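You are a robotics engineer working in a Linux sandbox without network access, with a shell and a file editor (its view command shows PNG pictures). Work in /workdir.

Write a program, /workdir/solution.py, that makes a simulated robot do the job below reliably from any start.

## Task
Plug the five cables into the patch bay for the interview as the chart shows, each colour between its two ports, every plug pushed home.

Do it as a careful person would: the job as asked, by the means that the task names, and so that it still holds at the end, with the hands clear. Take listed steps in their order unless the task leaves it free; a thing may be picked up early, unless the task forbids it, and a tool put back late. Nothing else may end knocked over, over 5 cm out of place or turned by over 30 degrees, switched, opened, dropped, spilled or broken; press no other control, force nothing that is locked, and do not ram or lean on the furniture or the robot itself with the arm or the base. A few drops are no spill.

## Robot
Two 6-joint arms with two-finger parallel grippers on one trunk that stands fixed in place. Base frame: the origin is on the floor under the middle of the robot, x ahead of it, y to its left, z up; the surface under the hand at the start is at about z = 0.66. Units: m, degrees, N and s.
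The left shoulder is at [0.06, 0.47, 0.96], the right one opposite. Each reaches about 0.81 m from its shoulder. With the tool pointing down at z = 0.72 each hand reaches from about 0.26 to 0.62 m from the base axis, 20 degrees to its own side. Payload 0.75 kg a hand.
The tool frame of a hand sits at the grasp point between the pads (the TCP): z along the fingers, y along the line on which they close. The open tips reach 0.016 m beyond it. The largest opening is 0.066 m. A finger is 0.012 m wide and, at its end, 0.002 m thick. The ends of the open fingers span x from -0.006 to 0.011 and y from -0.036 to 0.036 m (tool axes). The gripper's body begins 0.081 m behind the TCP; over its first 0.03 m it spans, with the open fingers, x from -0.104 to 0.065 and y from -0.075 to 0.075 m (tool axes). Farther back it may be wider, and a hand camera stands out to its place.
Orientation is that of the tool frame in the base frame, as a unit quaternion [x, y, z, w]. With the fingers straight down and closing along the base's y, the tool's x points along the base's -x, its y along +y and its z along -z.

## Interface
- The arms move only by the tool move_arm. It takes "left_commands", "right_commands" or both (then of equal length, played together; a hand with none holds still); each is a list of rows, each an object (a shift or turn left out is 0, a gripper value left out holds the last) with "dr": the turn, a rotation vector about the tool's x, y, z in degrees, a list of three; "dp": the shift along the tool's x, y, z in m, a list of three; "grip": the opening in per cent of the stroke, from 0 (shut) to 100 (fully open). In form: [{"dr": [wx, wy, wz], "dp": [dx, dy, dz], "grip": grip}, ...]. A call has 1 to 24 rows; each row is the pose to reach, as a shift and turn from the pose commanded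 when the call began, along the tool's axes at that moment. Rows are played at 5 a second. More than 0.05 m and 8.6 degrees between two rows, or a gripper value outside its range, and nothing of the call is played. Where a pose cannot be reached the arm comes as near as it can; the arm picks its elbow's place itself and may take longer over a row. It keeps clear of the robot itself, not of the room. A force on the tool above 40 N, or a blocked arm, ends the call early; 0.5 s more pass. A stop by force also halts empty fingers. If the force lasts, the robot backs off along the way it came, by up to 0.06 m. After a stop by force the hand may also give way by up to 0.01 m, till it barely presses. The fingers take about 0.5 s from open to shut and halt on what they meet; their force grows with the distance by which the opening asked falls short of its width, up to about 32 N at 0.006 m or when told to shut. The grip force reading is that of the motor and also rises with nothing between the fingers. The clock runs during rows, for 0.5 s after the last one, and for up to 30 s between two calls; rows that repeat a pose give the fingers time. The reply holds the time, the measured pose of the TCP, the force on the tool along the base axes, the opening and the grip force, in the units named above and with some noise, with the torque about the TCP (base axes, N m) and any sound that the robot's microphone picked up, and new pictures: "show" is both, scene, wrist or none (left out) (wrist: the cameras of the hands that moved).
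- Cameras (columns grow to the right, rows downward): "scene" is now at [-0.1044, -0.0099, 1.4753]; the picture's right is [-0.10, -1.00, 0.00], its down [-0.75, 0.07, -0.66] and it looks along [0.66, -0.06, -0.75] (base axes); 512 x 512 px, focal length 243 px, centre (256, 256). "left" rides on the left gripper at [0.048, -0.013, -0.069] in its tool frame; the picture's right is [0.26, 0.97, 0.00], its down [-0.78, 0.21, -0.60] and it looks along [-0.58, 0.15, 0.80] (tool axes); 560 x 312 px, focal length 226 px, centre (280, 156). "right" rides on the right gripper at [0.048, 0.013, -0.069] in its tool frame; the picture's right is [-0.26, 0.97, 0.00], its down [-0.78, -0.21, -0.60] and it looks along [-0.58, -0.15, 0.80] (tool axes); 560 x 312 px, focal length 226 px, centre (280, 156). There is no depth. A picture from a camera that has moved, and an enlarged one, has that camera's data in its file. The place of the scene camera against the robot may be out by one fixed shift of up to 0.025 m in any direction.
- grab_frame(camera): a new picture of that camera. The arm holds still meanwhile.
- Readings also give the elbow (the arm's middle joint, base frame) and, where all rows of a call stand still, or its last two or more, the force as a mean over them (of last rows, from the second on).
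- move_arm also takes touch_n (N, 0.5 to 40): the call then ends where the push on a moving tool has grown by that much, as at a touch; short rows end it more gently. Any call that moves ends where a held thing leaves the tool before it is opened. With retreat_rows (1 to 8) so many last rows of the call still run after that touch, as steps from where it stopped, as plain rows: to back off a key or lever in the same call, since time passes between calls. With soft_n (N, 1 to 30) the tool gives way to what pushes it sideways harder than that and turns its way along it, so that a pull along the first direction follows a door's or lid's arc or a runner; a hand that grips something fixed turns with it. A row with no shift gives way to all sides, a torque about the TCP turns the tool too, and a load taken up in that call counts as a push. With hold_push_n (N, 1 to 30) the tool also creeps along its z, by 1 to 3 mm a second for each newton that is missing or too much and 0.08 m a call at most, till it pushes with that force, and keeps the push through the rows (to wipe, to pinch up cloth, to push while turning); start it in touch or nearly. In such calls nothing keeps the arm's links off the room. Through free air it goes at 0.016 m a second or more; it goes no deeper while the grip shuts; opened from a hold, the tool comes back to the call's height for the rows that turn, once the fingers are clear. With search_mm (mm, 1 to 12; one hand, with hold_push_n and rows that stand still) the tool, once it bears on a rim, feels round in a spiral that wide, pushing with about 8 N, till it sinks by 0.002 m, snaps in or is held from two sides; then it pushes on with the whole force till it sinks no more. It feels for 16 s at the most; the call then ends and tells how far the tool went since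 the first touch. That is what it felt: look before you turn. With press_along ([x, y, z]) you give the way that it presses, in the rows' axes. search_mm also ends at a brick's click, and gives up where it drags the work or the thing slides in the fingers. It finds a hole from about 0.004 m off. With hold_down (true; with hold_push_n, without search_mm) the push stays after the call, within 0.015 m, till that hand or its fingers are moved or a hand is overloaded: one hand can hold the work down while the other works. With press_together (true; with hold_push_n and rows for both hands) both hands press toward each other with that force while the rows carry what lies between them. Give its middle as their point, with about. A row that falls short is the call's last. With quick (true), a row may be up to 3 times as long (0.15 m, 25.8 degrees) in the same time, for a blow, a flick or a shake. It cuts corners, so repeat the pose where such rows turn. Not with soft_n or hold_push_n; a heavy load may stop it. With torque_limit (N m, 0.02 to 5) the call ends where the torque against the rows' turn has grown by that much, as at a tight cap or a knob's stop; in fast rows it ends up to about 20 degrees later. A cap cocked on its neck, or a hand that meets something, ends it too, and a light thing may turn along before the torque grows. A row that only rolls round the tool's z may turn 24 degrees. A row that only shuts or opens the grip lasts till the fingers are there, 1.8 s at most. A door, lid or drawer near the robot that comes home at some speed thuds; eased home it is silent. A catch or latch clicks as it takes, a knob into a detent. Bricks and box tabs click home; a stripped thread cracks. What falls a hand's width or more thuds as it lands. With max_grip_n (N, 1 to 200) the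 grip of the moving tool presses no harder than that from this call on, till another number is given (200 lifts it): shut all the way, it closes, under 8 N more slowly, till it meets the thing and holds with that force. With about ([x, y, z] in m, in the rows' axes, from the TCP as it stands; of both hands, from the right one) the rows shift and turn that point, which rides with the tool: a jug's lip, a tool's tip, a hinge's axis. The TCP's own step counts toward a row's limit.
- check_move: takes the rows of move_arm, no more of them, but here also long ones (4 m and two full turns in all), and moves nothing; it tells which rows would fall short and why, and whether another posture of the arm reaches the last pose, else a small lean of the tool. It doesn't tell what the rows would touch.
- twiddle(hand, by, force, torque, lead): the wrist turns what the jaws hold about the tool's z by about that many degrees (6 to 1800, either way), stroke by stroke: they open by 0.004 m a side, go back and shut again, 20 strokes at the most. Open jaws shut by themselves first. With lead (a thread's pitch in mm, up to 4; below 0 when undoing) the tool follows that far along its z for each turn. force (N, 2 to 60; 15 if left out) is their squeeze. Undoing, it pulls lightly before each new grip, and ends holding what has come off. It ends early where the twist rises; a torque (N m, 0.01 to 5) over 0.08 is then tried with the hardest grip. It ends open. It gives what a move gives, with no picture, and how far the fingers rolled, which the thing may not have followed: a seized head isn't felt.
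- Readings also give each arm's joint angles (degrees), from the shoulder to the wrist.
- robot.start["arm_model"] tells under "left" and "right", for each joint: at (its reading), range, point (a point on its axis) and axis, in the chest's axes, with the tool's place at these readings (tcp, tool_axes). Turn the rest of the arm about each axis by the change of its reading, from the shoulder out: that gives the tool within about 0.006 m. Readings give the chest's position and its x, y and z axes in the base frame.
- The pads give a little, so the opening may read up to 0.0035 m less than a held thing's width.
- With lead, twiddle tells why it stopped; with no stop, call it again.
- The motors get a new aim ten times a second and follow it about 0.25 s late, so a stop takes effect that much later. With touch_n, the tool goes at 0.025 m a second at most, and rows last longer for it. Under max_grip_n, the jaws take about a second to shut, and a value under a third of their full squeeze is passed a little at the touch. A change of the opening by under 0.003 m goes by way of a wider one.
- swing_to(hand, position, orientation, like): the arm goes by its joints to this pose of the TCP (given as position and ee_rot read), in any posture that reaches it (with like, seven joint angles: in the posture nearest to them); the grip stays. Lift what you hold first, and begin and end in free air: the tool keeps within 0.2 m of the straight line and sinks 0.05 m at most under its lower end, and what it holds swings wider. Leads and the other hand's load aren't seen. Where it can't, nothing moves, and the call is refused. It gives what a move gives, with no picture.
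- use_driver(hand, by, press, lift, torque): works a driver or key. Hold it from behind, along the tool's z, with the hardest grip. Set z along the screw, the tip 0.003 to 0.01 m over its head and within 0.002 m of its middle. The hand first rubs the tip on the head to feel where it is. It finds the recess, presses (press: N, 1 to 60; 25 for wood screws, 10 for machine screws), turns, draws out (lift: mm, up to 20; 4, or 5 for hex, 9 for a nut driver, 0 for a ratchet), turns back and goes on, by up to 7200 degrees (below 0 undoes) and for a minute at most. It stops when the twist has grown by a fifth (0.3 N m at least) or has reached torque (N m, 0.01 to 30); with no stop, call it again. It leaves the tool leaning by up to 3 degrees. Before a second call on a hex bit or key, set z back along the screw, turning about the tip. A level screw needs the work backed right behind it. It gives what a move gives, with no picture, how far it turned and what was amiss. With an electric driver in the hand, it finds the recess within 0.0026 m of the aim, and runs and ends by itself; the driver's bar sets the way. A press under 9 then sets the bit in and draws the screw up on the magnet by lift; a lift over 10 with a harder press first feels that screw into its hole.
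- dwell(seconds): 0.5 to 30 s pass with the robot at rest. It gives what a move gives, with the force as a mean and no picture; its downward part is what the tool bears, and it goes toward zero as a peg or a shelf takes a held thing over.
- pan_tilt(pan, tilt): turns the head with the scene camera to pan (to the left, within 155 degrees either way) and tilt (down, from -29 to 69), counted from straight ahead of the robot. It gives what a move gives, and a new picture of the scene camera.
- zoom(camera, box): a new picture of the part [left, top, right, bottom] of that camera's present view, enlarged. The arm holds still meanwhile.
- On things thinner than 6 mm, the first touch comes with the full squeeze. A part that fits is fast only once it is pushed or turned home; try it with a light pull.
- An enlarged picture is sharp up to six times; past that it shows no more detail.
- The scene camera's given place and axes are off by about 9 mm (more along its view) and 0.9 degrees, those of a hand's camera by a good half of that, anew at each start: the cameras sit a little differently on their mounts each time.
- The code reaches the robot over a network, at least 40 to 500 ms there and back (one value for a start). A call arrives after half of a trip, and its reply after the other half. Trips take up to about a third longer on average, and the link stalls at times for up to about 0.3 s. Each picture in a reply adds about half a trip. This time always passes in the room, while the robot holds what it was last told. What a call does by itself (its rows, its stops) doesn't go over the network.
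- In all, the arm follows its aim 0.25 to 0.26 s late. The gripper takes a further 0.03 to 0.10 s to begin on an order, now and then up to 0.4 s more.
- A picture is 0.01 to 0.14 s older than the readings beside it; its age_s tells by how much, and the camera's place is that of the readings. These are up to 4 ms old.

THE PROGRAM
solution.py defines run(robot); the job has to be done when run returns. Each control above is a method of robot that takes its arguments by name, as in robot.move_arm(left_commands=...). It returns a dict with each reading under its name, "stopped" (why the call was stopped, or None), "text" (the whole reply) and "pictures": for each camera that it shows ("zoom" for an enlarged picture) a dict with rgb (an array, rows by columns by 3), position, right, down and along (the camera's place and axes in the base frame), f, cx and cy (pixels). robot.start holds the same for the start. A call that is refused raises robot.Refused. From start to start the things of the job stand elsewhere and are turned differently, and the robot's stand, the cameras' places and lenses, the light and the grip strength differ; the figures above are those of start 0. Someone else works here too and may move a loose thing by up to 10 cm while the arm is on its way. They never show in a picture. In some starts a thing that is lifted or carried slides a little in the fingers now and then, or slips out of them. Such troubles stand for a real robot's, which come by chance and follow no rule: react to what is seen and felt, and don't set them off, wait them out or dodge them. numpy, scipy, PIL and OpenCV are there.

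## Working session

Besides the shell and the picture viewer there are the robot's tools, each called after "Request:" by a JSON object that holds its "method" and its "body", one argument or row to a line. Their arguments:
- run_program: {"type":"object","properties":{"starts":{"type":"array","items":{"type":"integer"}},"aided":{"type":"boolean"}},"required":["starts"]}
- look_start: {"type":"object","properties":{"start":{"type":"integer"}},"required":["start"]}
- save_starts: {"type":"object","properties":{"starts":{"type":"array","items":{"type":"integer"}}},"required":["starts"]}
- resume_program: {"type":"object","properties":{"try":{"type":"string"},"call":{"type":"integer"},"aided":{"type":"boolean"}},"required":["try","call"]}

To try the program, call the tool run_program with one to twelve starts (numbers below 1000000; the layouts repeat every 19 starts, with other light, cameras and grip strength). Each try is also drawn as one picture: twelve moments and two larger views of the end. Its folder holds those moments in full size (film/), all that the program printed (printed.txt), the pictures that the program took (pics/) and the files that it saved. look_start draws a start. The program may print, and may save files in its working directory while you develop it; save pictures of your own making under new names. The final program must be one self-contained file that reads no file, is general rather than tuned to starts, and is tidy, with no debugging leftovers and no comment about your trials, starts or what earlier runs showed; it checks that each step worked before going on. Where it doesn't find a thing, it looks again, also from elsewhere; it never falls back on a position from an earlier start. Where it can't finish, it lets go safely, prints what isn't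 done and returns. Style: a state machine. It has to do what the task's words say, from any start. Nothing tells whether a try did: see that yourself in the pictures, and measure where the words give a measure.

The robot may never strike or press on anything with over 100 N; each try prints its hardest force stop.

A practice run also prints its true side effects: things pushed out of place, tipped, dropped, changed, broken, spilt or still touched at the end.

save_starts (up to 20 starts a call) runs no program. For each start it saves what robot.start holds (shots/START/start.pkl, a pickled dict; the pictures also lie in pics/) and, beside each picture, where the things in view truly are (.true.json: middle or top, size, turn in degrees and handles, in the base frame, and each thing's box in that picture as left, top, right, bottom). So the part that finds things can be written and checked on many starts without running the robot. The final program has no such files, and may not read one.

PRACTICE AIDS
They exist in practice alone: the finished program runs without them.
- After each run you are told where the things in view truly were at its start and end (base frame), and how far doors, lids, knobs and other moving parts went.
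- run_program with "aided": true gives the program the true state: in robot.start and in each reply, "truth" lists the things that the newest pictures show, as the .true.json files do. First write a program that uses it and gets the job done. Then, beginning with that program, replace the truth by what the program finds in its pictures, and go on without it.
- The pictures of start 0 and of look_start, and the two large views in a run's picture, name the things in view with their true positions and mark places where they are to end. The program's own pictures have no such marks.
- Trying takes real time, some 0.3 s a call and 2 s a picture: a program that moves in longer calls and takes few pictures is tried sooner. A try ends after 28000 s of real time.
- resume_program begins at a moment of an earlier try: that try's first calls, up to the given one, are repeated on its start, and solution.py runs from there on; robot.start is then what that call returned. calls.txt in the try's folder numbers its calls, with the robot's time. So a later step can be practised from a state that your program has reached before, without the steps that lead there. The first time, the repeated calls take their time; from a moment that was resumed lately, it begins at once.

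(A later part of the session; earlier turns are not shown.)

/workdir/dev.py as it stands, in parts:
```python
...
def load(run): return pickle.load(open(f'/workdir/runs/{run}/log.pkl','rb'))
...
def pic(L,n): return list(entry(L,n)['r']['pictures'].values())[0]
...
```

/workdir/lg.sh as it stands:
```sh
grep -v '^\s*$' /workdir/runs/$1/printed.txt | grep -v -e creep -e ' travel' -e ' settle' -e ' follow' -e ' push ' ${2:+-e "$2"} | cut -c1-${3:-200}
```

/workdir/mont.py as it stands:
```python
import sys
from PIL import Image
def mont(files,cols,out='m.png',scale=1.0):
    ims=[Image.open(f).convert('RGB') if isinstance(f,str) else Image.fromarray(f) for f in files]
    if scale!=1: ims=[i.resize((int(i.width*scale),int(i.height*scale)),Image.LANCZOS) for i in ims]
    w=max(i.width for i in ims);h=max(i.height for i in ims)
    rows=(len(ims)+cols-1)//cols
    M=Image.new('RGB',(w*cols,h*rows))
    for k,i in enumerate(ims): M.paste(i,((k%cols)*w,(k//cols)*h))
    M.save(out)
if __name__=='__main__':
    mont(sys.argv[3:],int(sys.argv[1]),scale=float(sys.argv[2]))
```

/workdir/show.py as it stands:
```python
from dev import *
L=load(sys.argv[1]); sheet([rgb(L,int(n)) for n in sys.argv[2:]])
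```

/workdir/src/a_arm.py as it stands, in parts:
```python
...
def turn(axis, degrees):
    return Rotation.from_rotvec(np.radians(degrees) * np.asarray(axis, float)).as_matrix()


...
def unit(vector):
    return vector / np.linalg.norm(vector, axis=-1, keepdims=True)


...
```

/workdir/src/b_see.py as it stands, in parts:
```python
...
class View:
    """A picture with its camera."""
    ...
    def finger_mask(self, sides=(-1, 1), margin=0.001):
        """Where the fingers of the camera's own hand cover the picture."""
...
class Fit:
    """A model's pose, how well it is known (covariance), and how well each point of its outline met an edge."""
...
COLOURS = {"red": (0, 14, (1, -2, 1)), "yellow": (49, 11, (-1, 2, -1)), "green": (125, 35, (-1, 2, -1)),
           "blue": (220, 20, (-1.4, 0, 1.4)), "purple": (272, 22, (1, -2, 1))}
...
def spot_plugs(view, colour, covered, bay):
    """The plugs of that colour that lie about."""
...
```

Request:
{"method": "run_program", "body": {
  "starts": [9,0,3,4],
  "aided": true
}}

```text
start 9: the program ran to its end; ended at 843 s after 698 calls; force stops 0; side effects: none; picture: runs/017_start9/film.png
truly, at the start (base frame, m): red patch cable middle [0.315, 0.397, 0.667]; red jack plug middle [0.46, 0.425, 0.671], turned -87.0 degrees; red jack plug middle [0.463, 0.385, 0.671], turned -87.0 degrees; blue patch cable middle [0.32, 0.319, 0.667]; blue jack plug middle [0.465, 0.347, 0.671], turned -87.0 degrees; blue jack plug middle [0.467, 0.307, 0.671], turned -87.0 degrees; yellow patch cable middle [0.324, 0.242, 0.667]; yellow jack plug middle [0.469, 0.269, 0.671], turned -87.0 degrees; yellow jack plug middle [0.471, 0.229, 0.671], turned -87.0 degrees; green patch cable middle [0.336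, -0.393, 0.667]; green jack plug middle [0.482, -0.37, 0.671], turned -89.0 degrees; green jack plug middle [0.483, -0.41, 0.671], turned -89.0 degrees; purple patch cable middle [0.338, -0.471, 0.667]; purple jack plug middle [0.483, -0.448, 0.671], turned -89.0 degrees; purple jack plug middle [0.484, -0.488, 0.671], turned -89.0 degrees; patch bay middle [0.515, -0.06, 0.704], turned -90.0 degrees
truly, at the end (base frame, m): red patch cable middle [0.294, -0.072, 0.684]; red jack plug middle [0.433, -0.111, 0.705], turned 91.0 degrees; red jack plug middle [0.434, -0.039, 0.705], turned -91.0 degrees; blue patch cable middle [0.301, -0.011, 0.679]; blue jack plug middle [0.433, -0.075, 0.705], turned 150.0 degrees; blue jack plug middle [0.435, -0.003, 0.705], turned -91.0 degrees; yellow patch cable middle [0.295, -0.019, 0.674]; yellow jack plug middle [0.436, 0.033, 0.705], turned -91.0 degrees; yellow jack plug middle [0.383, -0.14, 0.668], turned -123.0 degrees; green patch cable middle [0.328, -0.033, 0.691]; green jack plug middle [0.436, 0.069, 0.705], turned -86.0 degrees; green jack plug middle [0.432, -0.147, 0.705], turned -92.0 degrees; purple patch cable middle [0.365, -0.084, 0.706]; purple jack plug middle [0.431, -0.219, 0.705], turned -92.0 degrees; purple jack plug middle [0.437, 0.105, 0.705], turned -90.0 degrees; narrow cable tray middle [0.374, -0.432, 0.666], turned -89.0 degrees

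start 0: the program ran to its end; ended at 859 s after 626 calls; force stops 0; side effects: none; picture: runs/017_start0/film.png
truly, at the start (base frame, m): red patch cable middle [0.359, 0.361, 0.667]; red jack plug middle [0.502, 0.4, 0.671], turned -83.0 degrees; red jack plug middle [0.507, 0.36, 0.671], turned -83.0 degrees; blue patch cable middle [0.369, 0.283, 0.667]; blue jack plug middle [0.512, 0.322, 0.671], turned -83.0 degrees; blue jack plug middle [0.517, 0.283, 0.671], turned -83.0 degrees; yellow patch cable middle [0.379, 0.206, 0.667]; yellow jack plug middle [0.522, 0.245, 0.671], turned -83.0 degrees; yellow jack plug middle [0.527, 0.205, 0.671], turned -83.0 degrees; green patch cable middle [0.411, -0.474, 0.667]; green jack plug middle [0.558, -0.46, 0.671], turned -92.0 degrees; green jack plug middle [0.557, -0.5, 0.671], turned -92.0 degrees; purple patch cable middle [0.408, -0.552, 0.667]; purple jack plug middle [0.555, -0.538, 0.671], turned -92.0 degrees; purple jack plug middle [0.554, -0.578, 0.671], turned -92.0 degrees; patch bay middle [0.565, -0.11, 0.704], turned -90.0 degrees
truly, at the end (base frame, m): red patch cable middle [0.343, -0.113, 0.689]; red jack plug middle [0.48, -0.163, 0.705], turned 90.0 degrees; red jack plug middle [0.481, -0.091, 0.705], turned 96.0 degrees; blue patch cable middle [0.343, -0.093, 0.681]; blue jack plug middle [0.48, -0.127, 0.705], turned 90.0 degrees; blue jack plug middle [0.481, -0.055, 0.705], turned 105.0 degrees; yellow patch cable middle [0.365, -0.127, 0.685]; yellow jack plug middle [0.481, -0.019, 0.705], turned -90.0 degrees; yellow jack plug middle [0.48, -0.235, 0.705], turned -69.0 degrees; green patch cable middle [0.359, -0.092, 0.692]; green jack plug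 middle [0.48, -0.199, 0.705], turned -91.0 degrees; green jack plug middle [0.481, 0.016, 0.705], turned -90.0 degrees; purple patch cable middle [0.381, -0.112, 0.692]; purple jack plug middle [0.48, -0.271, 0.705], turned -91.0 degrees; purple jack plug middle [0.482, 0.053, 0.705], turned -90.0 degrees; narrow cable tray middle [0.446, -0.518, 0.666], turned -93.0 degrees

start 3: the program ran to its end; ended at 974 s after 794 calls; force stops 4, the hardest at 44 N; side effects: none; picture: runs/017_start3/film.png
truly, at the start (base frame, m): red patch cable middle [0.347, 0.366, 0.667]; red jack plug middle [0.488, 0.41, 0.671], turned -81.0 degrees; red jack plug middle [0.495, 0.37, 0.671], turned -81.0 degrees; blue patch cable middle [0.36, 0.289, 0.667]; blue jack plug middle [0.501, 0.333, 0.671], turned -81.0 degrees; blue jack plug middle [0.508, 0.293, 0.671], turned -81.0 degrees; yellow patch cable middle [0.373, 0.212, 0.667]; yellow jack plug middle [0.514, 0.256, 0.671], turned -81.0 degrees; yellow jack plug middle [0.52, 0.216, 0.671], turned -81.0 degrees; green patch cable middle [0.456, -0.476, 0.667]; green jack plug middle [0.598, -0.434, 0.671], turned -81.0 degrees; green jack plug middle [0.604, -0.474, 0.671], turned -81.0 degrees; purple patch cable middle [0.468, -0.553, 0.667]; purple jack plug middle [0.609, -0.511, 0.671], turned -81.0 degrees; purple jack plug middle [0.615, -0.551, 0.671], turned -81.0 degrees; patch bay middle [0.565, -0.11, 0.704], turned -90.0 degrees
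truly, at the end (base frame, m): red patch cable middle [0.352, -0.103, 0.692]; red jack plug middle [0.492, -0.084, 0.705], turned 86.0 degrees; red jack plug middle [0.488, -0.156, 0.705], turned -55.0 degrees; blue patch cable middle [0.355, -0.082, 0.682]; blue jack plug middle [0.494, -0.048, 0.705], turned -93.0 degrees; blue jack plug middle [0.491, -0.12, 0.705], turned -93.0 degrees; yellow patch cable middle [0.375, -0.114, 0.678]; yellow jack plug middle [0.484, -0.227, 0.705], turned -94.0 degrees; yellow jack plug middle [0.497, -0.012, 0.705], turned -93.0 degrees; green patch cable middle [0.371, -0.082, 0.684]; green jack plug middle [0.486, -0.191, 0.705], turned -94.0 degrees; green jack plug middle [0.499, 0.024, 0.705], turned -93.0 degrees; purple patch cable middle [0.4, -0.093, 0.688]; purple jack plug middle [0.482, -0.263, 0.705], turned -94.0 degrees; purple jack plug middle [0.501, 0.06, 0.705], turned 81.0 degrees; narrow cable tray middle [0.498, -0.508, 0.666], turned -81.0 degrees

start 4: the program ran to its end; ended at 1118 s after 663 calls; force stops 9, the hardest at 100 N; side effects: none; picture: runs/017_start4/film.png
truly, at the start (base frame, m): red patch cable middle [0.364, 0.375, 0.667]; red jack plug middle [0.506, 0.414, 0.671], turned -83.0 degrees; red jack plug middle [0.511, 0.374, 0.671], turned -83.0 degrees; blue patch cable middle [0.374, 0.298, 0.667]; blue jack plug middle [0.516, 0.336, 0.671], turned -83.0 degrees; blue jack plug middle [0.521, 0.297, 0.671], turned -83.0 degrees; yellow patch cable middle [0.384, 0.22, 0.667]; yellow jack plug middle [0.526, 0.259, 0.671], turned -83.0 degrees; yellow jack plug middle [0.531, 0.219, 0.671], turned -83.0 degrees; green patch cable middle [0.359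, -0.431, 0.667]; green jack plug middle [0.505, -0.412, 0.671], turned -90.0 degrees; green jack plug middle [0.505, -0.452, 0.671], turned -90.0 degrees; purple patch cable middle [0.358, -0.509, 0.667]; purple jack plug middle [0.505, -0.49, 0.671], turned -90.0 degrees; purple jack plug middle [0.504, -0.53, 0.671], turned -90.0 degrees; patch bay middle [0.565, -0.11, 0.704], turned -90.0 degrees
truly, at the end (base frame, m): red patch cable middle [0.364, 0.374, 0.667]; red jack plug middle [0.507, 0.413, 0.672], turned -83.0 degrees; red jack plug middle [0.512, 0.373, 0.672], turned -83.0 degrees; blue patch cable middle [0.374, 0.297, 0.667]; yellow patch cable middle [0.382, 0.111, 0.675]; yellow jack plug middle [0.526, 0.26, 0.671], turned -53.0 degrees; yellow jack plug middle [0.48, -0.02, 0.705], turned -90.0 degrees; green patch cable middle [0.363, -0.091, 0.687]; green jack plug middle [0.48, 0.016, 0.705], turned 90.0 degrees; green jack plug middle [0.48, -0.2, 0.705], turned 90.0 degrees; purple patch cable middle [0.363, -0.285, 0.669]; purple jack plug middle [0.48, -0.236, 0.705], turned -90.0 degrees; purple jack plug middle [0.413, -0.224, 0.668], turned -42.0 degrees; narrow cable tray middle [0.395, -0.47, 0.666], turned -90.0 degrees; wide cable tray middle [0.411, 0.301, 0.666], turned -83.0 degrees; paperback book middle [0.478, -0.88, 0.927], turned -88.0 degrees
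```

```bash
cd /workdir; ls runs | tail -5
```

```text
016_start9
017_start0
017_start3
017_start4
017_start9
```

```bash
cd /workdir; cat > sb.sh <<'EOF'
grep -v '^\s*$' /workdir/runs/$1/printed.txt | grep -e 'route' -e Setback -e ' stop ' -e pushed -e 'Not done' -e 'All five' -e refused -e 'lay_down' -e grip_again -e Error -e abandon | sed 's/ | true mid/ |/; s/ bay \[.*//' | cut -c1-${2:-150}
EOF
sh sb.sh 017_start4
```

```text
16 #17 l route yellow 3 barrel 0 32 left 6.579 [0.564 0.234 0.671] [0.991 0.113 0.069] [35.5 46.2 98.3 -73.8 23.7 108.7]
91 #56 l pushed 29.27 True | [30.0 0.0 0.0] yaw 1 tilt 0
100 #63 l route yellow 9 pin 0 5 right 12.06 [0.563 0.275 0.671] [0.804 0.591 0.072] [21.8 54.3 67.5 -9.3 53.4 63.3]
Setback in pick: the yellow plug is not where it was
117 #73 l route yellow 9 pin 0 -8 right 12.67 [0.563 0.275 0.671] [0.805 0.590 0.069] [16.7 61.4 52.2 3.8 68.6 51.4]
Setback in pick: the yellow plug is not where it was
134 #81 l stop stopped (left hand): the force on the tool passed its limit at 40 N (the readings are from after the stop); th
Setback in recover: the left arm was stopped on its way
143 #88 l route yellow 9 pin 0 15 right 12.64 [0.562 0.275 0.672] [0.804 0.591 0.074] [26.1 51.6 75.6 -23.6 45.8 77.9]
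Setback in pick: the yellow plug is not where it was
160 #98 l route blue 4 barrel 0 32 left 9.927 [0.559 0.319 0.672] [0.993 0.108 0.048] [25.2 40.9 110.0 84.2 -16.9 -57.1]
Setback in pick: the blue plug is not where it was
182 #108 l route blue 4 pin 0 5 right 10.17 [0.556 0.363 0.672] [0.991 0.128 0.046] [11.9 49.2 78.0 -2.7 45.5 21.0]
Setback in pick: the blue plug is not where it was
202 #118 l route blue 4 pin 0 5 right 10.26 [0.558 0.319 0.672] [0.993 0.110 0.052] [16.7 51.3 73.6 -3.5 47.6 25.2]
Setback in pick: the blue plug is not where it was
221 #128 l route blue 4 barrel 0 32 left 10.71 [0.556 0.363 0.672] [0.991 0.125 0.047] [19.5 39.3 114.4 69.0 -15.4 -45.7]
Setback in pick: the blue plug is not where it was
243 #138 l route red 5 pin 0 5 right 11.7 [0.552 0.405 0.673] [0.993 0.107 0.050] [7.3 47.2 81.9 -1.9 43.1 14.7]
Setback in pick: the red plug is not where it was
263 #148 l route red 5 pin 0 5 right 12.58 [0.549 0.450 0.673] [0.992 0.113 0.053] [2.0 46.1 84.2 -0.9 41.6 9.2]
Setback in pick: the red plug is not where it was
283 #158 l route red 5 pin 0 -8 right 12.35 [0.552 0.405 0.673] [0.993 0.108 0.052] [5.9 57.3 60.4 1.8 67.2 11.2]
296 #160 l stop stopped (left hand): the force on the tool passed its limit at 100 N (the readings are from after the stop); t
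Setback in pick: the left arm was stopped on its way
300 #163 l stop stopped in row 3 (left hand): the force on the tool passed its limit at 40 N (the readings are from after the 
304 #167 l route red 5 pin 0 -8 right 13.24 [0.549 0.450 0.673] [0.992 0.112 0.053] [1.1 56.0 63.1 1.3 65.8 6.9]
317 #169 l stop stopped (left hand): the force on the tool passed its limit at 40 N (the readings are from after the stop); th
Setback in pick: the left arm was stopped on its way
323 #173 l stop stopped in row 4 (left hand): the arm was blocked (hand on something outside); the commanded pose is now the m
325 #176 r route green 8 barrel 0 32 right 5.102 [0.497 -0.457 0.669] [1.000 -0.022 -0.013] [3.5 33.4 129.7 12.0 -14.4 -7.8]
Setback in pick: the green plug is not in the fingers as it should be
Setback in recover: the green plug is not in the fingers as it should be
Setback in recover: the green plug is not in the fingers as it should be
350 #193 - === lay_down 
369 #201 r route purple 10 barrel 0 32 right 4.37 [0.495 -0.493 0.669] [1.000 -0.012 -0.005] [-3.7 33.3 130.5 -4.0 -15.6 1.0]
390 #212 r stop stopped in row 1 (right hand): the force on the tool changed by as much as was asked; the commanded pose now l
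Setback in pick: the purple plug is not in the fingers as it should be
Setback in recover: the purple plug is not in the fingers as it should be
Setback in recover: the purple plug is not in the fingers as it should be
394 #217 - === lay_down 
411 #226 l route yellow 9 pin 0 30 right 13.54 [0.562 0.275 0.672] [0.803 0.592 0.072] [32.4 51.7 82.8 -49.5 43.1 105.3]
Setback in pick: the yellow plug is not where it was
429 #236 l route yellow 9 pin -12 5 right 13 [0.563 0.275 0.671] [0.805 0.591 0.063] [18.2 47.4 83.0 0.5 34.5 54.2]
Setback in pick: the yellow plug is not where it was
445 #246 l route yellow 9 pin 12 15 right 13.65 [0.563 0.275 0.671] [0.806 0.589 0.061] [28.3 61.4 55.5 -23.5 67.3 73.2]
Setback in pick: the yellow plug is not where it was
463 #256 l route yellow 9 barrel 0 32 None 19.82 [0.563 0.275 0.672] [0.807 0.588 0.064] [36.8 50.8 86.7 -52.9 44.0 112.8]
483 #268 l stop stopped in row 1 (left hand): the force on the tool passed its limit at 40 N (the readings are from after the 
Setback in pick: the fingers did not close on the yellow plug
492 #277 r route green 8 barrel 0 28 right 4.85 [0.319 -0.100 0.673] [-0.158 0.982 0.106] [38.6 38.2 116.2 77.3 30.0 -131.2]
570 #323 r pushed 29.36 True | [30.0 0.0 0.0] yaw 0 tilt -1
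578 #330 r route green 2 barrel 0 40 right 12.75 [0.472 -0.404 0.671] [0.905 -0.426 -0.003] [28.0 37.3 129.7 69.3 -33.5 -20.1]
597 #341 r stop stopped in row 1 (right hand): the force on the tool changed by as much as was asked; the commanded pose now l
Setback in pick: the green plug is not in the fingers as it should be
Setback in recover: the green plug is not in the fingers as it should be
Setback in recover: the green plug is not in the fingers as it should be
601 #346 - === lay_down 
612 #349 r stop out of reach
620 #355 l route blue 4 pin 0 -8 right 10.75 [0.559 0.318 0.672] [0.992 0.104 0.077] [14.7 61.0 52.7 1.9 69.5 19.9]
631 #357 l stop stopped (left hand): the force on the tool passed its limit at 47 N (the readings are from after the stop); th
Setback in pick: the left arm was stopped on its way
638 #361 l stop stopped in row 4 (left hand): the arm was blocked (hand on something outside); the commanded pose is now the m
640 #364 l route blue 4 pin 0 -8 right 10.82 [0.556 0.363 0.672] [0.991 0.126 0.043] [9.9 60.3 54.6 2.3 70.3 16.2]
650 #366 l stop stopped (left hand): the force on the tool passed its limit at 50 N (the readings are from after the stop); th
Setback in pick: the left arm was stopped on its way
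655 #369 l stop stopped in row 3 (left hand): the force on the tool passed its limit at 40 N (the readings are from after the 
659 #373 l route blue 4 barrel -8 32 left 10.98 [0.559 0.319 0.672] [0.990 0.111 0.085] [21.9 40.0 115.1 40.9 -15.3 -12.7]
Setback in pick: the blue plug is not where it was
678 #383 l route blue 4 barrel -8 32 left 11.41 [0.556 0.363 0.672] [0.990 0.131 0.045] [15.2 38.3 117.4 29.0 -12.2 -5.3]
Setback in pick: the blue plug is not where it was
699 #393 l route red 5 pin 0 15 right 12.25 [0.553 0.405 0.673] [0.993 0.099 0.065] [8.6 42.2 95.4 -9.7 24.4 22.6]
Setback in pick: the red plug is not where it was
719 #403 l route red 5 pin 0 15 right 13.12 [0.550 0.451 0.673] [0.993 0.093 0.074] [2.9 41.1 98.2 -5.8 21.8 13.3]
Setback in pick: the red plug is not where it was
740 #413 l route red 5 pin -12 5 right 12.8 [0.552 0.405 0.673] [0.993 0.083 0.085] [1.2 45.3 87.2 18.8 37.9 -8.0]
Setback in pick: the red plug is not where it was
759 #423 l route red 5 pin 12 5 right 13.69 [0.549 0.450 0.673] [0.992 0.098 0.074] [8.4 47.3 82.5 -18.8 45.5 26.5]
Setback in pick: the red plug is not where it was
780 #433 r route purple 10 barrel 0 32 right 3.623 [0.399 -0.413 0.668] [0.923 -0.385 -0.007] [27.5 30.7 142.3 61.2 -27.7 -12.8]
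Setback in pick: the purple plug is not in the fingers as it should be
852 #479 r pushed 30.03 True | [30.0 36.0 0.0] yaw -1 tilt 0
861 #486 r route purple 10 barrel 0 32 right 5.435 [0.496 -0.523 0.668] [0.747 -0.665 -0.006] [6.7 36.1 122.0 89.9 -23.3 -46.3]
Setback in insert: the purple plug does not line up with its port
939 #541 - === lay_down 
939 #541 r refused [36.0 28.2 114.4 172.1 -29.6 -135.0] [8.8 12.3 124.4 1.9 53.0 7.5]
942 #542 r refused [39.8 13.9 120.3 172.9 -39.4 -132.8] [7.8 29.7 116.5 1.9 43.6 6.3]
942 #542 r refused [39.8 13.9 120.3 172.9 -39.4 -132.8] [25.8 4.5 124.2 -6.4 42.5 30.2]
944 #543 r refused [39.9 13.8 120.4 173.0 -39.8 -132.6] [8.8 12.3 124.4 1.9 53.0 7.5]
946 #544 r refused [39.9 13.8 120.4 173.0 -39.9 -132.6] [25.8 4.5 124.2 -6.4 42.5 30.2]
Setback in lay_down: the right arm finds no free way
946 #545 - === lay_down 
946 #545 r refused [39.9 13.8 120.4 173.0 -39.9 -132.6] [7.7 30.3 115.2 2.1 45.8 6.0]
946 #545 r refused [39.9 13.8 120.4 173.0 -39.9 -132.6] [8.6 13.1 123.2 2.1 54.9 7.2]
946 #545 r refused [39.9 13.8 120.4 173.0 -39.9 -132.6] [44.6 -0.5 121.0 -6.3 53.9 50.3]
946 #545 r refused [39.9 13.8 120.4 173.0 -39.9 -132.6] [25.5 4.4 124.3 -6.3 42.5 29.8]
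946 #545 r refused [39.9 13.8 120.4 173.0 -39.9 -132.6] [44.6 -0.5 121.0 -6.3 53.9 50.3]
946 #545 r refused [39.9 13.8 120.4 173.0 -39.9 -132.6] [44.6 -0.5 121.0 -6.3 53.9 50.3]
Setback in lay_down: the right arm finds no free way
946 #545 - === lay_down 
946 #545 r refused [39.9 13.8 120.4 173.0 -39.9 -132.6] [7.7 30.3 115.2 2.1 45.8 6.0]
946 #545 r refused [39.9 13.8 120.4 173.0 -39.9 -132.6] [8.6 13.1 123.2 2.1 54.9 7.2]
946 #545 r refused [39.9 13.8 120.4 173.0 -39.9 -132.6] [44.6 -0.5 121.0 -6.3 53.9 50.3]
946 #545 r refused [39.9 13.8 120.4 173.0 -39.9 -132.6] [25.5 4.4 124.3 -6.3 42.5 29.8]
946 #545 r refused [39.9 13.8 120.4 173.0 -39.9 -132.6] [44.6 -0.5 121.0 -6.3 53.9 50.3]
946 #545 r refused [39.9 13.8 120.4 173.0 -39.9 -132.6] [44.6 -0.5 121.0 -6.3 53.9 50.3]
Setback in lay_down: the right arm finds no free way
946 #545 - === lay_down 
946 #545 r refused [39.9 13.8 120.4 173.0 -39.9 -132.6] [7.7 30.3 115.2 2.1 45.8 6.0]
946 #545 r refused [39.9 13.8 120.4 173.0 -39.9 -132.6] [8.6 13.1 123.2 2.1 54.9 7.2]
946 #545 r refused [39.9 13.8 120.4 173.0 -39.9 -132.6] [44.6 -0.5 121.0 -6.3 53.9 50.3]
946 #545 r refused [39.9 13.8 120.4 173.0 -39.9 -132.6] [25.5 4.4 124.3 -6.3 42.5 29.8]
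946 #545 r refused [39.9 13.8 120.4 173.0 -39.9 -132.6] [44.6 -0.5 121.0 -6.3 53.9 50.3]
946 #545 r refused [39.9 13.8 120.4 173.0 -39.9 -132.6] [44.6 -0.5 121.0 -6.3 53.9 50.3]
Setback in lay_down: the right arm finds no free way
946 #545 - === lay_down 
946 #545 r refused [39.9 13.8 120.4 173.0 -39.9 -132.6] [7.7 30.3 115.2 2.1 45.8 6.0]
946 #545 r refused [39.9 13.8 120.4 173.0 -39.9 -132.6] [8.6 13.1 123.2 2.1 54.9 7.2]
946 #545 r refused [39.9 13.8 120.4 173.0 -39.9 -132.6] [44.6 -0.5 121.0 -6.3 53.9 50.3]
946 #545 r refused [39.9 13.8 120.4 173.0 -39.9 -132.6] [25.5 4.4 124.3 -6.3 42.5 29.8]
946 #545 r refused [39.9 13.8 120.4 173.0 -39.9 -132.6] [44.6 -0.5 121.0 -6.3 53.9 50.3]
946 #545 r refused [39.9 13.8 120.4 173.0 -39.9 -132.6] [44.6 -0.5 121.0 -6.3 53.9 50.3]
Setback in lay_down: the right arm finds no free way
946 #545 - === abandon 
973 #552 r route green 2 barrel 0 32 right 4.445 [0.362 -0.067 0.670] [0.267 0.964 0.005] [45.5 39.3 112.7 -86.6 -14.9 61.2]
996 #566 r refused [48.7 31.2 113.1 -84.6 -14.3 60.1] [61.0 46.0 71.3 -34.7 45.0 87.8]
1050 #596 r pushed 29.49 True | [30.0 0.0 0.0] yaw -1 tilt 0
Setback in plan: no hand can take the green plug where it lies
1060 #605 l route yellow 9 pin -12 -20 right 14.35 [0.562 0.273 0.672] [0.799 0.597 0.069] [9.3 61.7 54.0 21.5 68.7 34.7]
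1072 #607 l stop stopped (left hand): the force on the tool passed its limit at 49 N (the readings are from after the stop); th
Setback in pick: the left arm was stopped on its way
1078 #611 l stop stopped in row 4 (left hand): the arm was blocked (hand on something outside); the commanded pose is now the m
1080 #614 l route blue 4 pin 0 15 right 10.72 [0.557 0.363 0.672] [0.991 0.131 0.038] [13.6 44.7 90.0 -11.4 29.6 30.3]
Setback in pick: the blue plug is not where it was
1098 #624 l route red 5 pin 12 5 right 12.8 [0.553 0.405 0.673] [0.993 0.102 0.062] [13.3 49.7 77.5 -17.9 49.8 30.2]
Setback in pick: the red plug is not where it was
Not done: the red plug at HOST, the green plug at MUSIC, the blue plug at GUEST, the purple plug at MIX, the red plug at TRACK 2, the yellow plug at T
```

```bash
cd /workdir && sh sb.sh 017_start9; echo; sh sb.sh 017_start3 | grep -v pushed
```

```text
12 #17 l route yellow 3 barrel 0 32 left 5.461 [0.467 0.266 0.667] [0.998 0.064 -0.027] [37.5 36.4 120.1 87.8 -19.1 -50.6]
69 #56 l pushed 30.08 True | [30.0 0.0 0.0] yaw 0 tilt 0
77 #63 l route yellow 9 pin -12 5 right 11.13 [0.470 0.221 0.667] [0.866 0.499 -0.020] [26.0 41.3 97.6 7.8 28.8 50.1]
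Setback in approach: the yellow plug is not in the fingers as it should be
Setback in recover: the yellow plug is not in the fingers as it should be
Setback in recover: the yellow plug is not in the fingers as it should be
122 #102 - === lay_down 
132 #110 l route blue 4 barrel 0 32 left 6.731 [0.464 0.304 0.668] [0.998 0.056 0.003] [33.0 34.9 126.6 65.1 -19.8 -31.7]
188 #149 l pushed 30.1 True | [30.0 0.0 0.0] yaw 1 tilt 0
196 #156 l route blue 6 pin 0 5 right 9.825 [0.459 0.329 0.668] [0.561 0.828 0.011] [18.5 38.5 102.1 -8.7 37.8 81.1]
211 #169 l refused [14.6 25.5 110.6 -1.5 33.8 82.5] [34.7 39.8 108.7 -59.7 -61.7 115.5]
Setback in approach: the blue plug is not in the fingers as it should be
272 #219 r pushed 29.37 True | [29.0 0.0 0.0] yaw -28 tilt -1
278 #226 l route red 5 barrel 0 32 left 9.498 [0.459 0.383 0.668] [0.998 0.064 -0.011] [19.6 32.4 134.4 35.8 -19.7 -13.8]
337 #267 l pushed 29.46 True | [30.0 -0.0 0.0] yaw 1 tilt 0
346 #274 l route red 7 pin 0 5 right 9.972 [0.429 0.300 0.668] [0.476 0.879 -0.002] [23.1 36.5 106.6 -8.1 36.4 91.1]
362 #288 l refused [19.7 22.0 117.7 -3.0 30.2 95.1] [35.0 39.5 109.5 -57.6 -61.1 114.3]
Setback in approach: the red plug is not in the fingers as it should be
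420 #338 r pushed 30.62 True | [30.0 -0.0 0.0] yaw -8 tilt -1
427 #345 r route green 8 barrel 0 32 right 5.488 [0.487 -0.418 0.668] [0.999 0.020 -0.026] [10.0 32.9 130.5 20.4 -14.4 -12.5]
441 #356 r stop stopped in row 1 (right hand): the force on the tool changed by as much as was asked; the commanded pose now l
480 #388 r pushed 30.21 True | [29.0 0.0 0.0] yaw -1 tilt -1
488 #395 r route green 2 pin 0 5 left 10.56 [0.483 -0.371 0.667] [0.829 -0.557 -0.037] [11.4 42.1 94.8 -3.6 41.4 47.9]
503 #409 r refused [10.6 30.1 103.7 1.8 39.5 47.5] [34.3 39.9 108.3 -60.6 -61.8 117.2]
564 #457 l pushed 29.65 True | [30.0 0.0 0.0] yaw -72 tilt -1
571 #464 r route purple 10 barrel 0 32 right 4.788 [0.487 -0.458 0.668] [1.000 0.021 -0.011] [2.3 32.9 132.0 3.8 -16.2 -3.0]
622 #505 r pushed 30.47 True | [29.0 -0.0 0.0] yaw -1 tilt -1
630 #512 r route purple 1 pin 0 5 left 13.44 [0.488 -0.495 0.668] [0.847 -0.531 0.012] [-3.5 40.1 98.7 -5.3 36.6 32.6]
642 #523 r stop stopped in row 1 (right hand): the force on the tool changed by as much as was asked; the commanded pose now l
Setback in pick: the fingers did not close on the purple plug
650 #532 r route purple 1 barrel 0 32 right 13.99 [0.484 -0.493 0.668] [0.852 -0.523 0.021] [9.9 34.8 128.3 68.6 -23.3 -30.6]
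727 #584 r pushed 33.41 False | [24.2 -0.4 1.0] yaw 0 tilt -1
735 #590 - === grip_again 
762 #613 l pushed 29.39 True | [30.2 0.6 0.0] yaw 0 tilt 0
Setback in plan: no loose yellow plug is in sight
Setback in plan: no loose yellow plug is in sight
Not done: the yellow plug at TRACK 4

12 #17 l route yellow 3 barrel 0 32 left 6.178 [0.534 0.224 0.668] [0.987 0.156 0.025] [38.8 44.9 100.3 -67.3 25.8 107.8]
81 #69 l route yellow 9 pin 0 5 right 11.65 [0.529 0.262 0.668] [0.791 0.611 0.016] [23.2 51.3 74.7 -6.3 50.9 64.7]
120 #102 - === lay_down 
132 #110 r route yellow 9 barrel 0 32 right 2.417 [0.411 -0.171 0.669] [0.593 -0.806 -0.009] [56.5 52.2 81.2 -33.2 63.1 129.7]
188 #162 l route blue 4 pin 0 5 right 8.704 [0.522 0.303 0.669] [0.987 0.153 0.052] [19.8 46.8 83.8 -4.9 42.2 32.0]
Setback in pick: the blue plug is not where it was
203 #172 l route blue 4 barrel 0 32 left 8.84 [0.522 0.303 0.669] [0.987 0.150 0.050] [30.8 39.6 115.1 81.8 -21.1 -47.0]
278 #226 l route blue 6 pin 0 5 right 9.842 [0.541 0.285 0.669] [0.720 0.692 0.052] [21.2 50.8 75.2 -9.1 50.6 70.6]
354 #290 l route red 5 pin 0 5 right 10.97 [0.510 0.382 0.670] [0.988 0.145 0.047] [10.8 42.3 93.3 -3.3 37.0 21.6]
Setback in pick: the red plug is not where it was
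369 #300 l route red 5 pin 0 5 right 11.77 [0.503 0.423 0.670] [0.990 0.140 0.035] [5.7 41.2 95.8 -1.9 36.2 15.2]
Setback in pick: the red plug is not where it was
382 #310 l route red 5 pin 0 -8 right 11.61 [0.510 0.382 0.670] [0.988 0.144 0.054] [8.7 50.1 76.3 2.3 58.3 15.6]
Setback in pick: the red plug is not where it was
397 #320 l route red 5 pin 0 -8 right 12.42 [0.503 0.423 0.670] [0.990 0.136 0.041] [4.2 48.9 78.9 2.1 57.7 10.8]
Setback in pick: the red plug is not where it was
412 #330 r route green 8 barrel 0 24 right 5.743 [0.601 -0.436 0.668] [0.991 0.133 -0.014] [3.0 43.2 97.3 4.6 16.4 -9.0]
463 #376 r route green 2 barrel 0 28 right 11.14 [0.599 -0.467 0.667] [0.855 -0.518 -0.005] [8.9 44.8 96.5 -47.5 24.5 81.3]
Setback in pick: the green plug is not in the fingers as it should be
Setback in recover: the green plug is not in the fingers as it should be
Setback in recover: the green plug is not in the fingers as it should be
478 #391 - === lay_down 
478 #391 r refused [6.5 34.7 101.1 -47.1 20.2 75.3] [67.0 47.9 83.1 141.7 -44.1 -86.1]
494 #400 r route purple 10 barrel 0 28 right 5.893 [0.613 -0.512 0.668] [0.992 0.126 -0.018] [-7.2 44.0 97.4 26.4 13.6 -39.0]
Setback in approach: the purple plug is not in the fingers as it should be
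Setback in recover: the purple plug is not in the fingers as it should be
560 #457 r route purple 1 barrel 0 32 right 13.92 [0.596 -0.528 0.668] [0.779 -0.627 -0.002] [4.0 44.8 99.2 -62.4 24.2 98.2]
Setback in pick: the purple plug is not where it was
578 #473 r route purple 1 pin 0 23 left 14.41 [0.596 -0.528 0.668] [0.778 -0.628 -0.011] [-1.8 49.2 83.6 -26.3 32.0 57.6]
593 #487 r refused [-3.2 39.3 90.8 -30.3 26.1 56.5] [48.0 19.5 126.4 -22.5 -48.3 99.0]
668 #546 - === grip_again 
701 #576 r route green 2 barrel 0 28 right 4.576 [0.369 -0.011 0.667] [0.484 0.874 -0.040] [54.9 44.1 96.8 10.1 13.8 -15.5]
758 #623 l route red 5 pin 0 15 right 11.4 [0.510 0.382 0.669] [0.988 0.144 0.048] [12.8 38.6 104.3 -16.3 21.0 35.6]
Setback in pick: the red plug is not where it was
772 #633 l route red 5 pin 0 15 right 12.18 [0.503 0.423 0.670] [0.990 0.135 0.047] [7.3 37.1 107.8 -12.7 18.4 26.6]
Setback in pick: the red plug is not where it was
786 #643 l route red 5 pin 0 -20 right 12.07 [0.510 0.382 0.670] [0.989 0.141 0.050] [7.2 61.7 54.3 5.1 80.6 13.6]
795 #645 l stop stopped (left hand): the force on the tool passed its limit at 44 N (the readings are from after the stop); th
Setback in pick: the left arm was stopped on its way
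798 #648 l stop stopped in row 3 (left hand): the force on the tool passed its limit at 40 N (the readings are from after the 
801 #652 l route red 5 pin 0 -20 right 12.87 [0.503 0.423 0.670] [0.990 0.134 0.045] [3.1 59.7 58.4 3.8 79.0 9.3]
810 #654 l stop stopped (left hand): the force on the tool passed its limit at 40 N (the readings are from after the stop); th
Setback in pick: the left arm was stopped on its way
813 #657 l stop stopped in row 3 (left hand): the force on the tool passed its limit at 40 N (the readings are from after the 
816 #661 l route red 5 pin 0 30 right 12.4 [0.509 0.382 0.670] [0.988 0.142 0.051] [16.5 37.6 117.4 66.4 -13.8 -44.5]
896 #726 l route red 7 pin 0 -8 right 11.09 [0.526 0.289 0.669] [0.520 0.854 0.016] [14.0 51.1 74.7 8.3 56.3 67.9]
All five cables are plugged in as the chart shows.
```

```bash
cd /workdir && sh lg.sh 017_start4 '=== ' 170 | awk '$1<112' | grep -v chart | head -32; echo ...; grep -v '^\s*$' runs/017_start4/printed.txt | awk '$1>=283 && $1<=300' | cut -c1-260; echo ...; grep -v '^\s*$' runs/017_start4/printed.txt | awk '$1>=796 && $1<=826' | grep -v -e creep -e settle| cut -c1-170; python show.py 017_start4 8 10 16 17 66 159
```

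```text
3 #3 l mount [-0.1 -2.4 -3.8] 0.6814
7 #6 r mount [-19.6 -4.3 8.0] 0.7568
7 #8 - scene bay [0.481 -0.109 0.708] [-4.0 0.5 -3.5] 0.6841 38.71
12 #10 r bay [11.0 -3.9 -1.2] [-0.807 0.815 0.037] 238.6 0.7722 20.23
16 #12 - room [0.501 -0.119 0.710] 0.7405
16 #16 - scene bay [0.497 -0.118 0.714] [0.7 -0.2 -2.9] 0.7037 51.17
16 #17 l route yellow 3 barrel 0 32 left 6.579 [0.564 0.234 0.671] [0.991 0.113 0.069] [35.5 46.2 98.3 -73.8 23.7 108.7]
31 #20 l spot [[-21.1 8.9 -5.9] [-29.6 50.4 -7.2]] 2.869
33 #22 l sight [-5.1 -2.9 6.9] [0.1 0.0 -2.6] 56.86 0.607 1 | true-seen [-21.7 16.5 -0.6]
36 #24 l sight [-0.9 -1.8 -1.9] [0.045 -0.196 0.334] 62.56 0.6506 1 | true-seen [-15.8 -21.6 1.3]
38 #26 l sight [-0.317 -0.664 0.675] [-0.055 0.240 -0.587] 45.63 0.6523 1 | true-seen [-15.5 -21.0 0.7]
42 #29 l gripped 0.0129 [-5.3 2.5 8.9]
45 #31 l held [2.2 0.8 11.3] 32 [0.398 -0.101 0.627] 3 41.22 0.5883 | true-seen [-14.1 -19.8 1.0]
50 #33 l bay [4.9 31.6 -13.9] [0.5 3.4 5.2] 474.8 0.7621 74.24
50 #34 l held [1.8 0.7 12.1] 32.74 [-0.055 0.201 -0.085] 1 40.9 0.7843 | true-seen [-15.7 -15.9 6.0]
56 #39 l held [2.2 0.1 11.1] 32.64 [-0.199 -0.153 -0.313] 3 50.74 0.7194 | true-seen [-14.6 -17.6 4.0]
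62 #43 l held [2.4 0.5 10.8] 32.27 [0.325 0.314 0.508] 1 50.94 0.7932 | true-seen [-14.3 -17.4 4.1]
62 #43 l lined [-2.9 -0.8 0.8] [0.316 -0.605] True | true mid [-2.0 -1.0 1.0] yaw 1 tilt -1 bay [0.565 -0.110 0.704]
91 #56 l pushed 29.27 True | true mid [30.0 0.0 0.0] yaw 1 tilt 0 bay [0.565 -0.110 0.704]
100 #62 - scene bay [0.498 -0.118 0.714] [0.7 -0.2 -2.9] 0.6944 49.51
100 #62 - gap 3 yellow [1.1 -2.0 -0.1] 77.86 1
100 #63 l route yellow 9 pin 0 5 right 12.06 [0.563 0.275 0.671] [0.804 0.591 0.072] [21.8 54.3 67.5 -9.3 53.4 63.3]
109 #66 l spot [] None
...
283 #156 - === inspect 
283 #157 - scene bay [0.497 -0.118 0.714] [0.7 -0.2 -2.9] 0.7003 53.83
283 #157 - gap 3 yellow [1.1 -2.0 -0.1] 77.77 1
283 #157 - === choose 
283 #157 - === plan 
283 #158 l route red 5 pin 0 -8 right 12.35 [0.552 0.405 0.673] [0.993 0.108 0.052] [5.9 57.3 60.4 1.8 67.2 11.2]
283 #158 - === pick 
294 #159 l travel 0 [0.596 0.411 0.803] [5.7 51.7 57.2 1.6 76.0 11.3]
296 #160 l stop stopped (left hand): the force on the tool passed its limit at 100 N (the readings are from after the stop); t
296 #160 - === recover 
300 #163 l stop stopped in row 3 (left hand): the force on the tool passed its limit at 40 N (the readings are from after the 
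...
796 #441 r sight [0.246 -0.483 -0.050] [0.024 0.058 0.033] 61.05 0.7776 1 | true-seen [-3.8 -2.7 0.6]
800 #444 r sight [0.199 -0.308 0.388] [-0.020 -0.053 0.045] 44.86 0.7869 1 | true-seen [-4.0 -2.3 0.3]
805 #447 r gripped 0.013 [0.3 -0.6 6.0]
808 #449 r held [-0.1 -0.9 10.0] 32 [0.8 0.5 1.2] 3 30.72 0.4916 | true-seen [-4.4 -1.4 -0.4]
808 #449 - === recover 
808 #450 r held [-0.0 -1.0 10.1] 32 [0.6 0.5 1.0] 3 30.73 0.5183 | true-seen [-4.4 -1.3 -0.4]
808 #450 - === approach 
808 #450 r travel 0 [0.404 -0.275 0.820] [40.5 15.5 129.6 112.5 -24.0 -76.0]
812 #452 r bay [-9.5 51.2 0.1] [0.9 1.2 1.1] 133.1 0.7353 25.15
812 #453 r held [-0.0 0.3 10.0] 33.2 [-0.365 0.151 -0.567] 1 41.82 0.8223 | true-seen [-5.5 -4.9 -2.4]
812 #453 r travel 0 [0.416 -0.233 0.762] [42.8 28.8 121.7 103.3 -20.4 -66.0]
816 #455 r follow [-3.7 1.6 -0.4] [-0.151 0.326 -0.100] 35.28 0.6415
819 #458 r follow [-3.3 -0.3 -0.4] [0.035 -0.025 -0.055] 29.8 0.8278
819 #459 r held [0.4 -0.4 10.3] 32.53 [0.025 -0.000 0.040] 3 38.62 0.6892 | true-seen [-4.5 -4.6 -1.4]
819 #459 r follow [0.639 -0.083 -0.156] [0.031 -0.015 -0.010] 27.51 0.8597
823 #460 - === insert Traceback (most recent call last):
  File "/workdir/show.py", line 2, in <module>
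    L=load(sys.argv[1]); sheet([rgb(L,int(n)) for n in sys.argv[2:]])
                                ~~~^^^^^^^^^^
  File "/workdir/dev.py", line 29, in rgb
    def rgb(L,n): return np.asarray(pic(L,n)['rgb'])[...,:3].astype(np.uint8)
                                    ~~~^^^^^
  File "/workdir/dev.py", line 28, in pic
    def pic(L,n): return list(entry(L,n)['r']['pictures'].values())[0]
                         ~~~~~~~~~~~~~~~~~~~~~~~~~~~~~~~~~~~~~~~~~~^^^
IndexError: list index out of range
```

View /workdir/runs/017_start4/film.png

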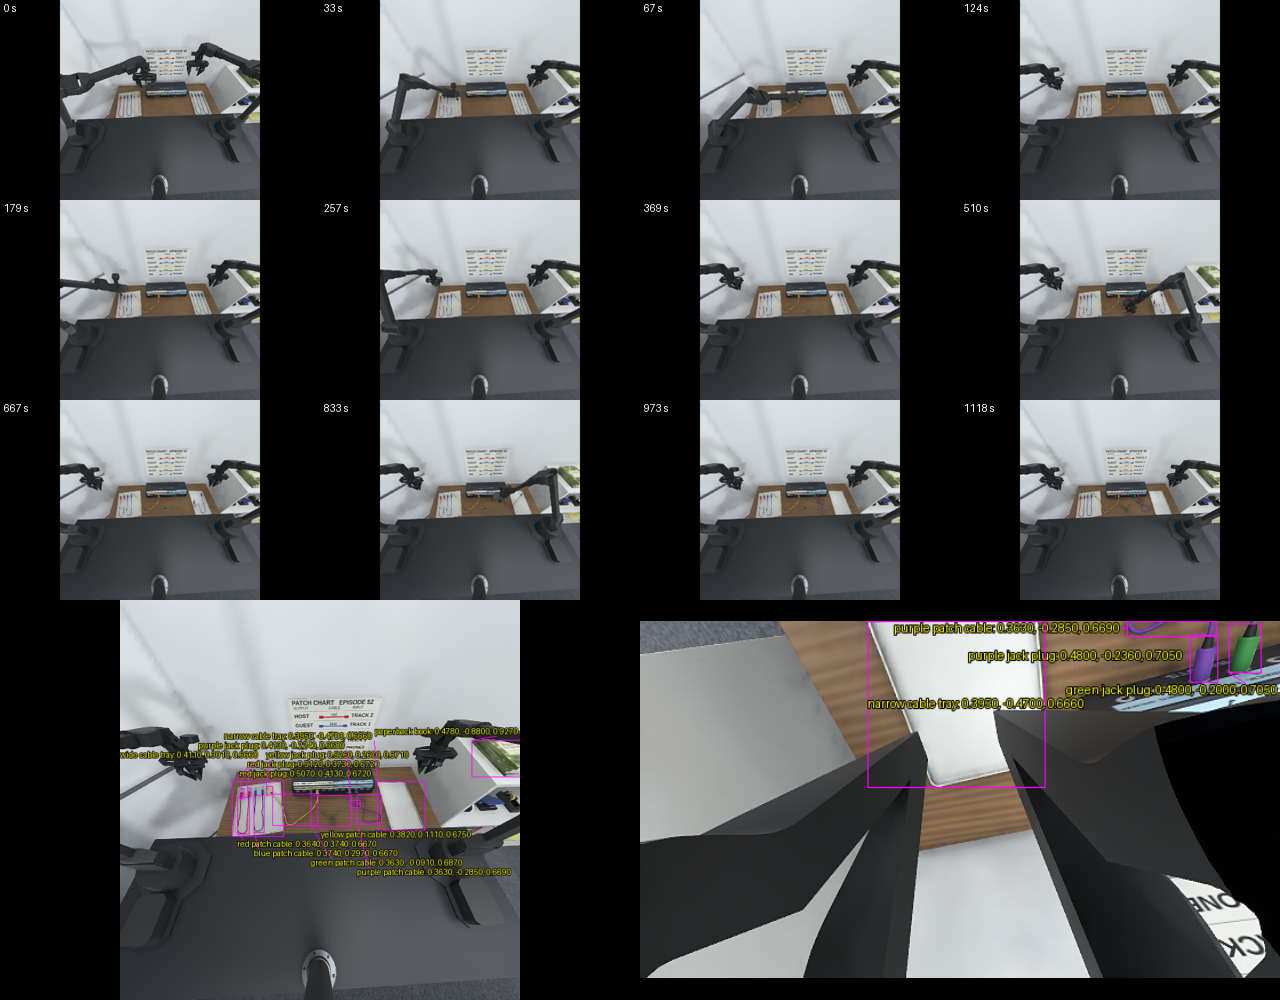

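```bash
cd /workdir && python show.py 017_start4 8 66 452 449 10 455
```

```text
(no output)
```

View /workdir/m.png

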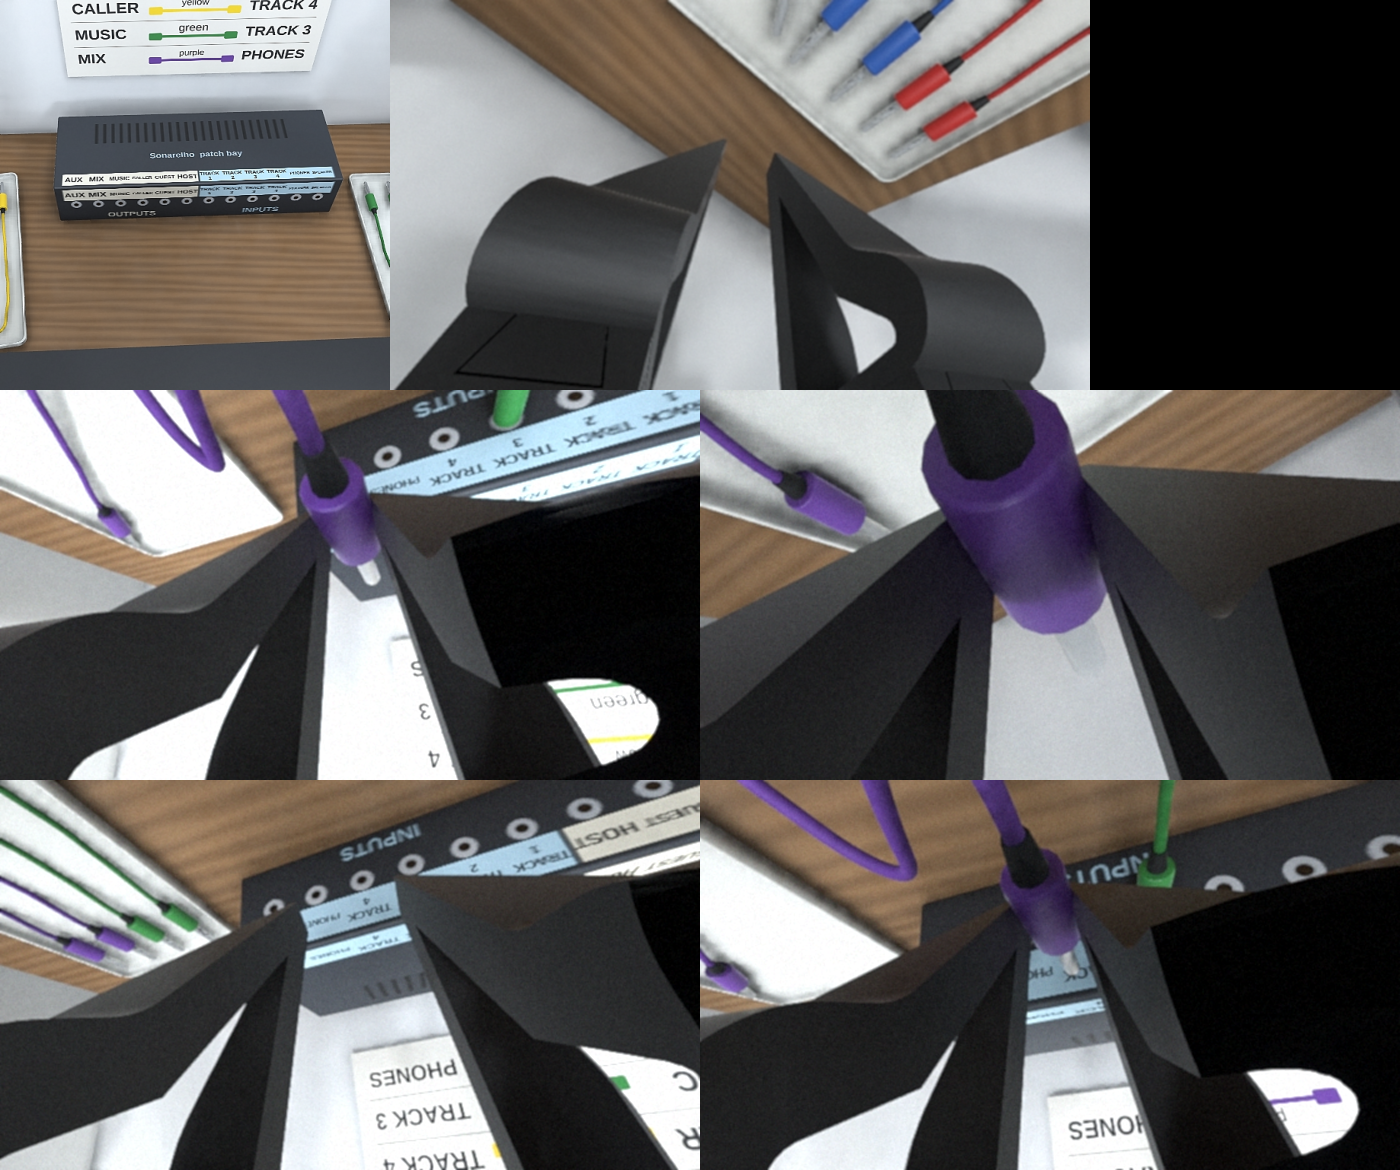

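```bash
cd /workdir && cat > t19.py <<'EOF'
from dev import *
import dev
dev.trace=lambda *a,**k:None
far=Fit(np.array([2.,0,0.7]),np.eye(3),None)
def scenes():
    for run in ('011_start1','011_start3','011_start7','011_start9','011_start14','011_start18','012_start4','012_start12'):
        L=load(run); st=pickle.load(open('shots/%s/start.pkl'%run.split('start')[1],'rb'))
        tr=[t for e in L if 'pic' in e for t in e['pic'].get('truth',[])]
        yield run,[list(e['pic']['pictures'].values())[0] for e in L if e.get('tag') in ('left','right') and 'pic' in e],tr
    L=load('017_start0'); yield '017_0',[pic(L,14),pic(L,15)],L[0]['start']['truth']
if __name__=='__main__':
  for run,pics,tr in scenes():
    rays=[];pts=[]
    for p in pics:
        v=View(p)
        for c in COLOURS:
            T=[np.array(t['centre'])-0.01*turn(Z,(t['yaw']+180)%180-90)@X for t in tr if t['name']==c+' jack plug']
            T=np.unique(np.round(T,3),axis=0); F=spot_plugs(v,c,v.finger_mask(),far)
            if len(F)==2 and len(T)>=2:
                T=sorted(T,key=lambda t:t[1]); T=[T[0],T[-1]]
                for f,t in zip(sorted(F,key=lambda f:f.p[1]),T): rays.append(unit(f.p-v.origin)); pts.append(t)
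    rays=np.array(rays);pts=np.array(pts)
    seen=v.origin+rays*((0.671-v.origin[2])/rays[:,2:]); e=(seen-pts)*1000
    l=pts[:,1]>0
    print(run,'left err',e[l].mean(0)[:2].round(),'right err',e[~l].mean(0)[:2].round())
EOF
python t19.py
```

```text
011_start1 left err [ 1. 40.] right err [ 2. 34.]
011_start3 left err [  2. -23.] right err [ 11. -41.]
011_start7 left err [ 22. -11.] right err [ 12. -16.]
011_start9 left err [ 8. 37.] right err [ 4. 46.]
011_start14 left err [ 10. -16.] right err [10.  0.]
011_start18 left err [36. 21.] right err [39.  2.]
012_start4 left err [ 1. 17.] right err [-3. -9.]
012_start12 left err [-9. 21.] right err [-10.  26.]
017_0 left err [-2. 16.] right err [-6. 12.]
```

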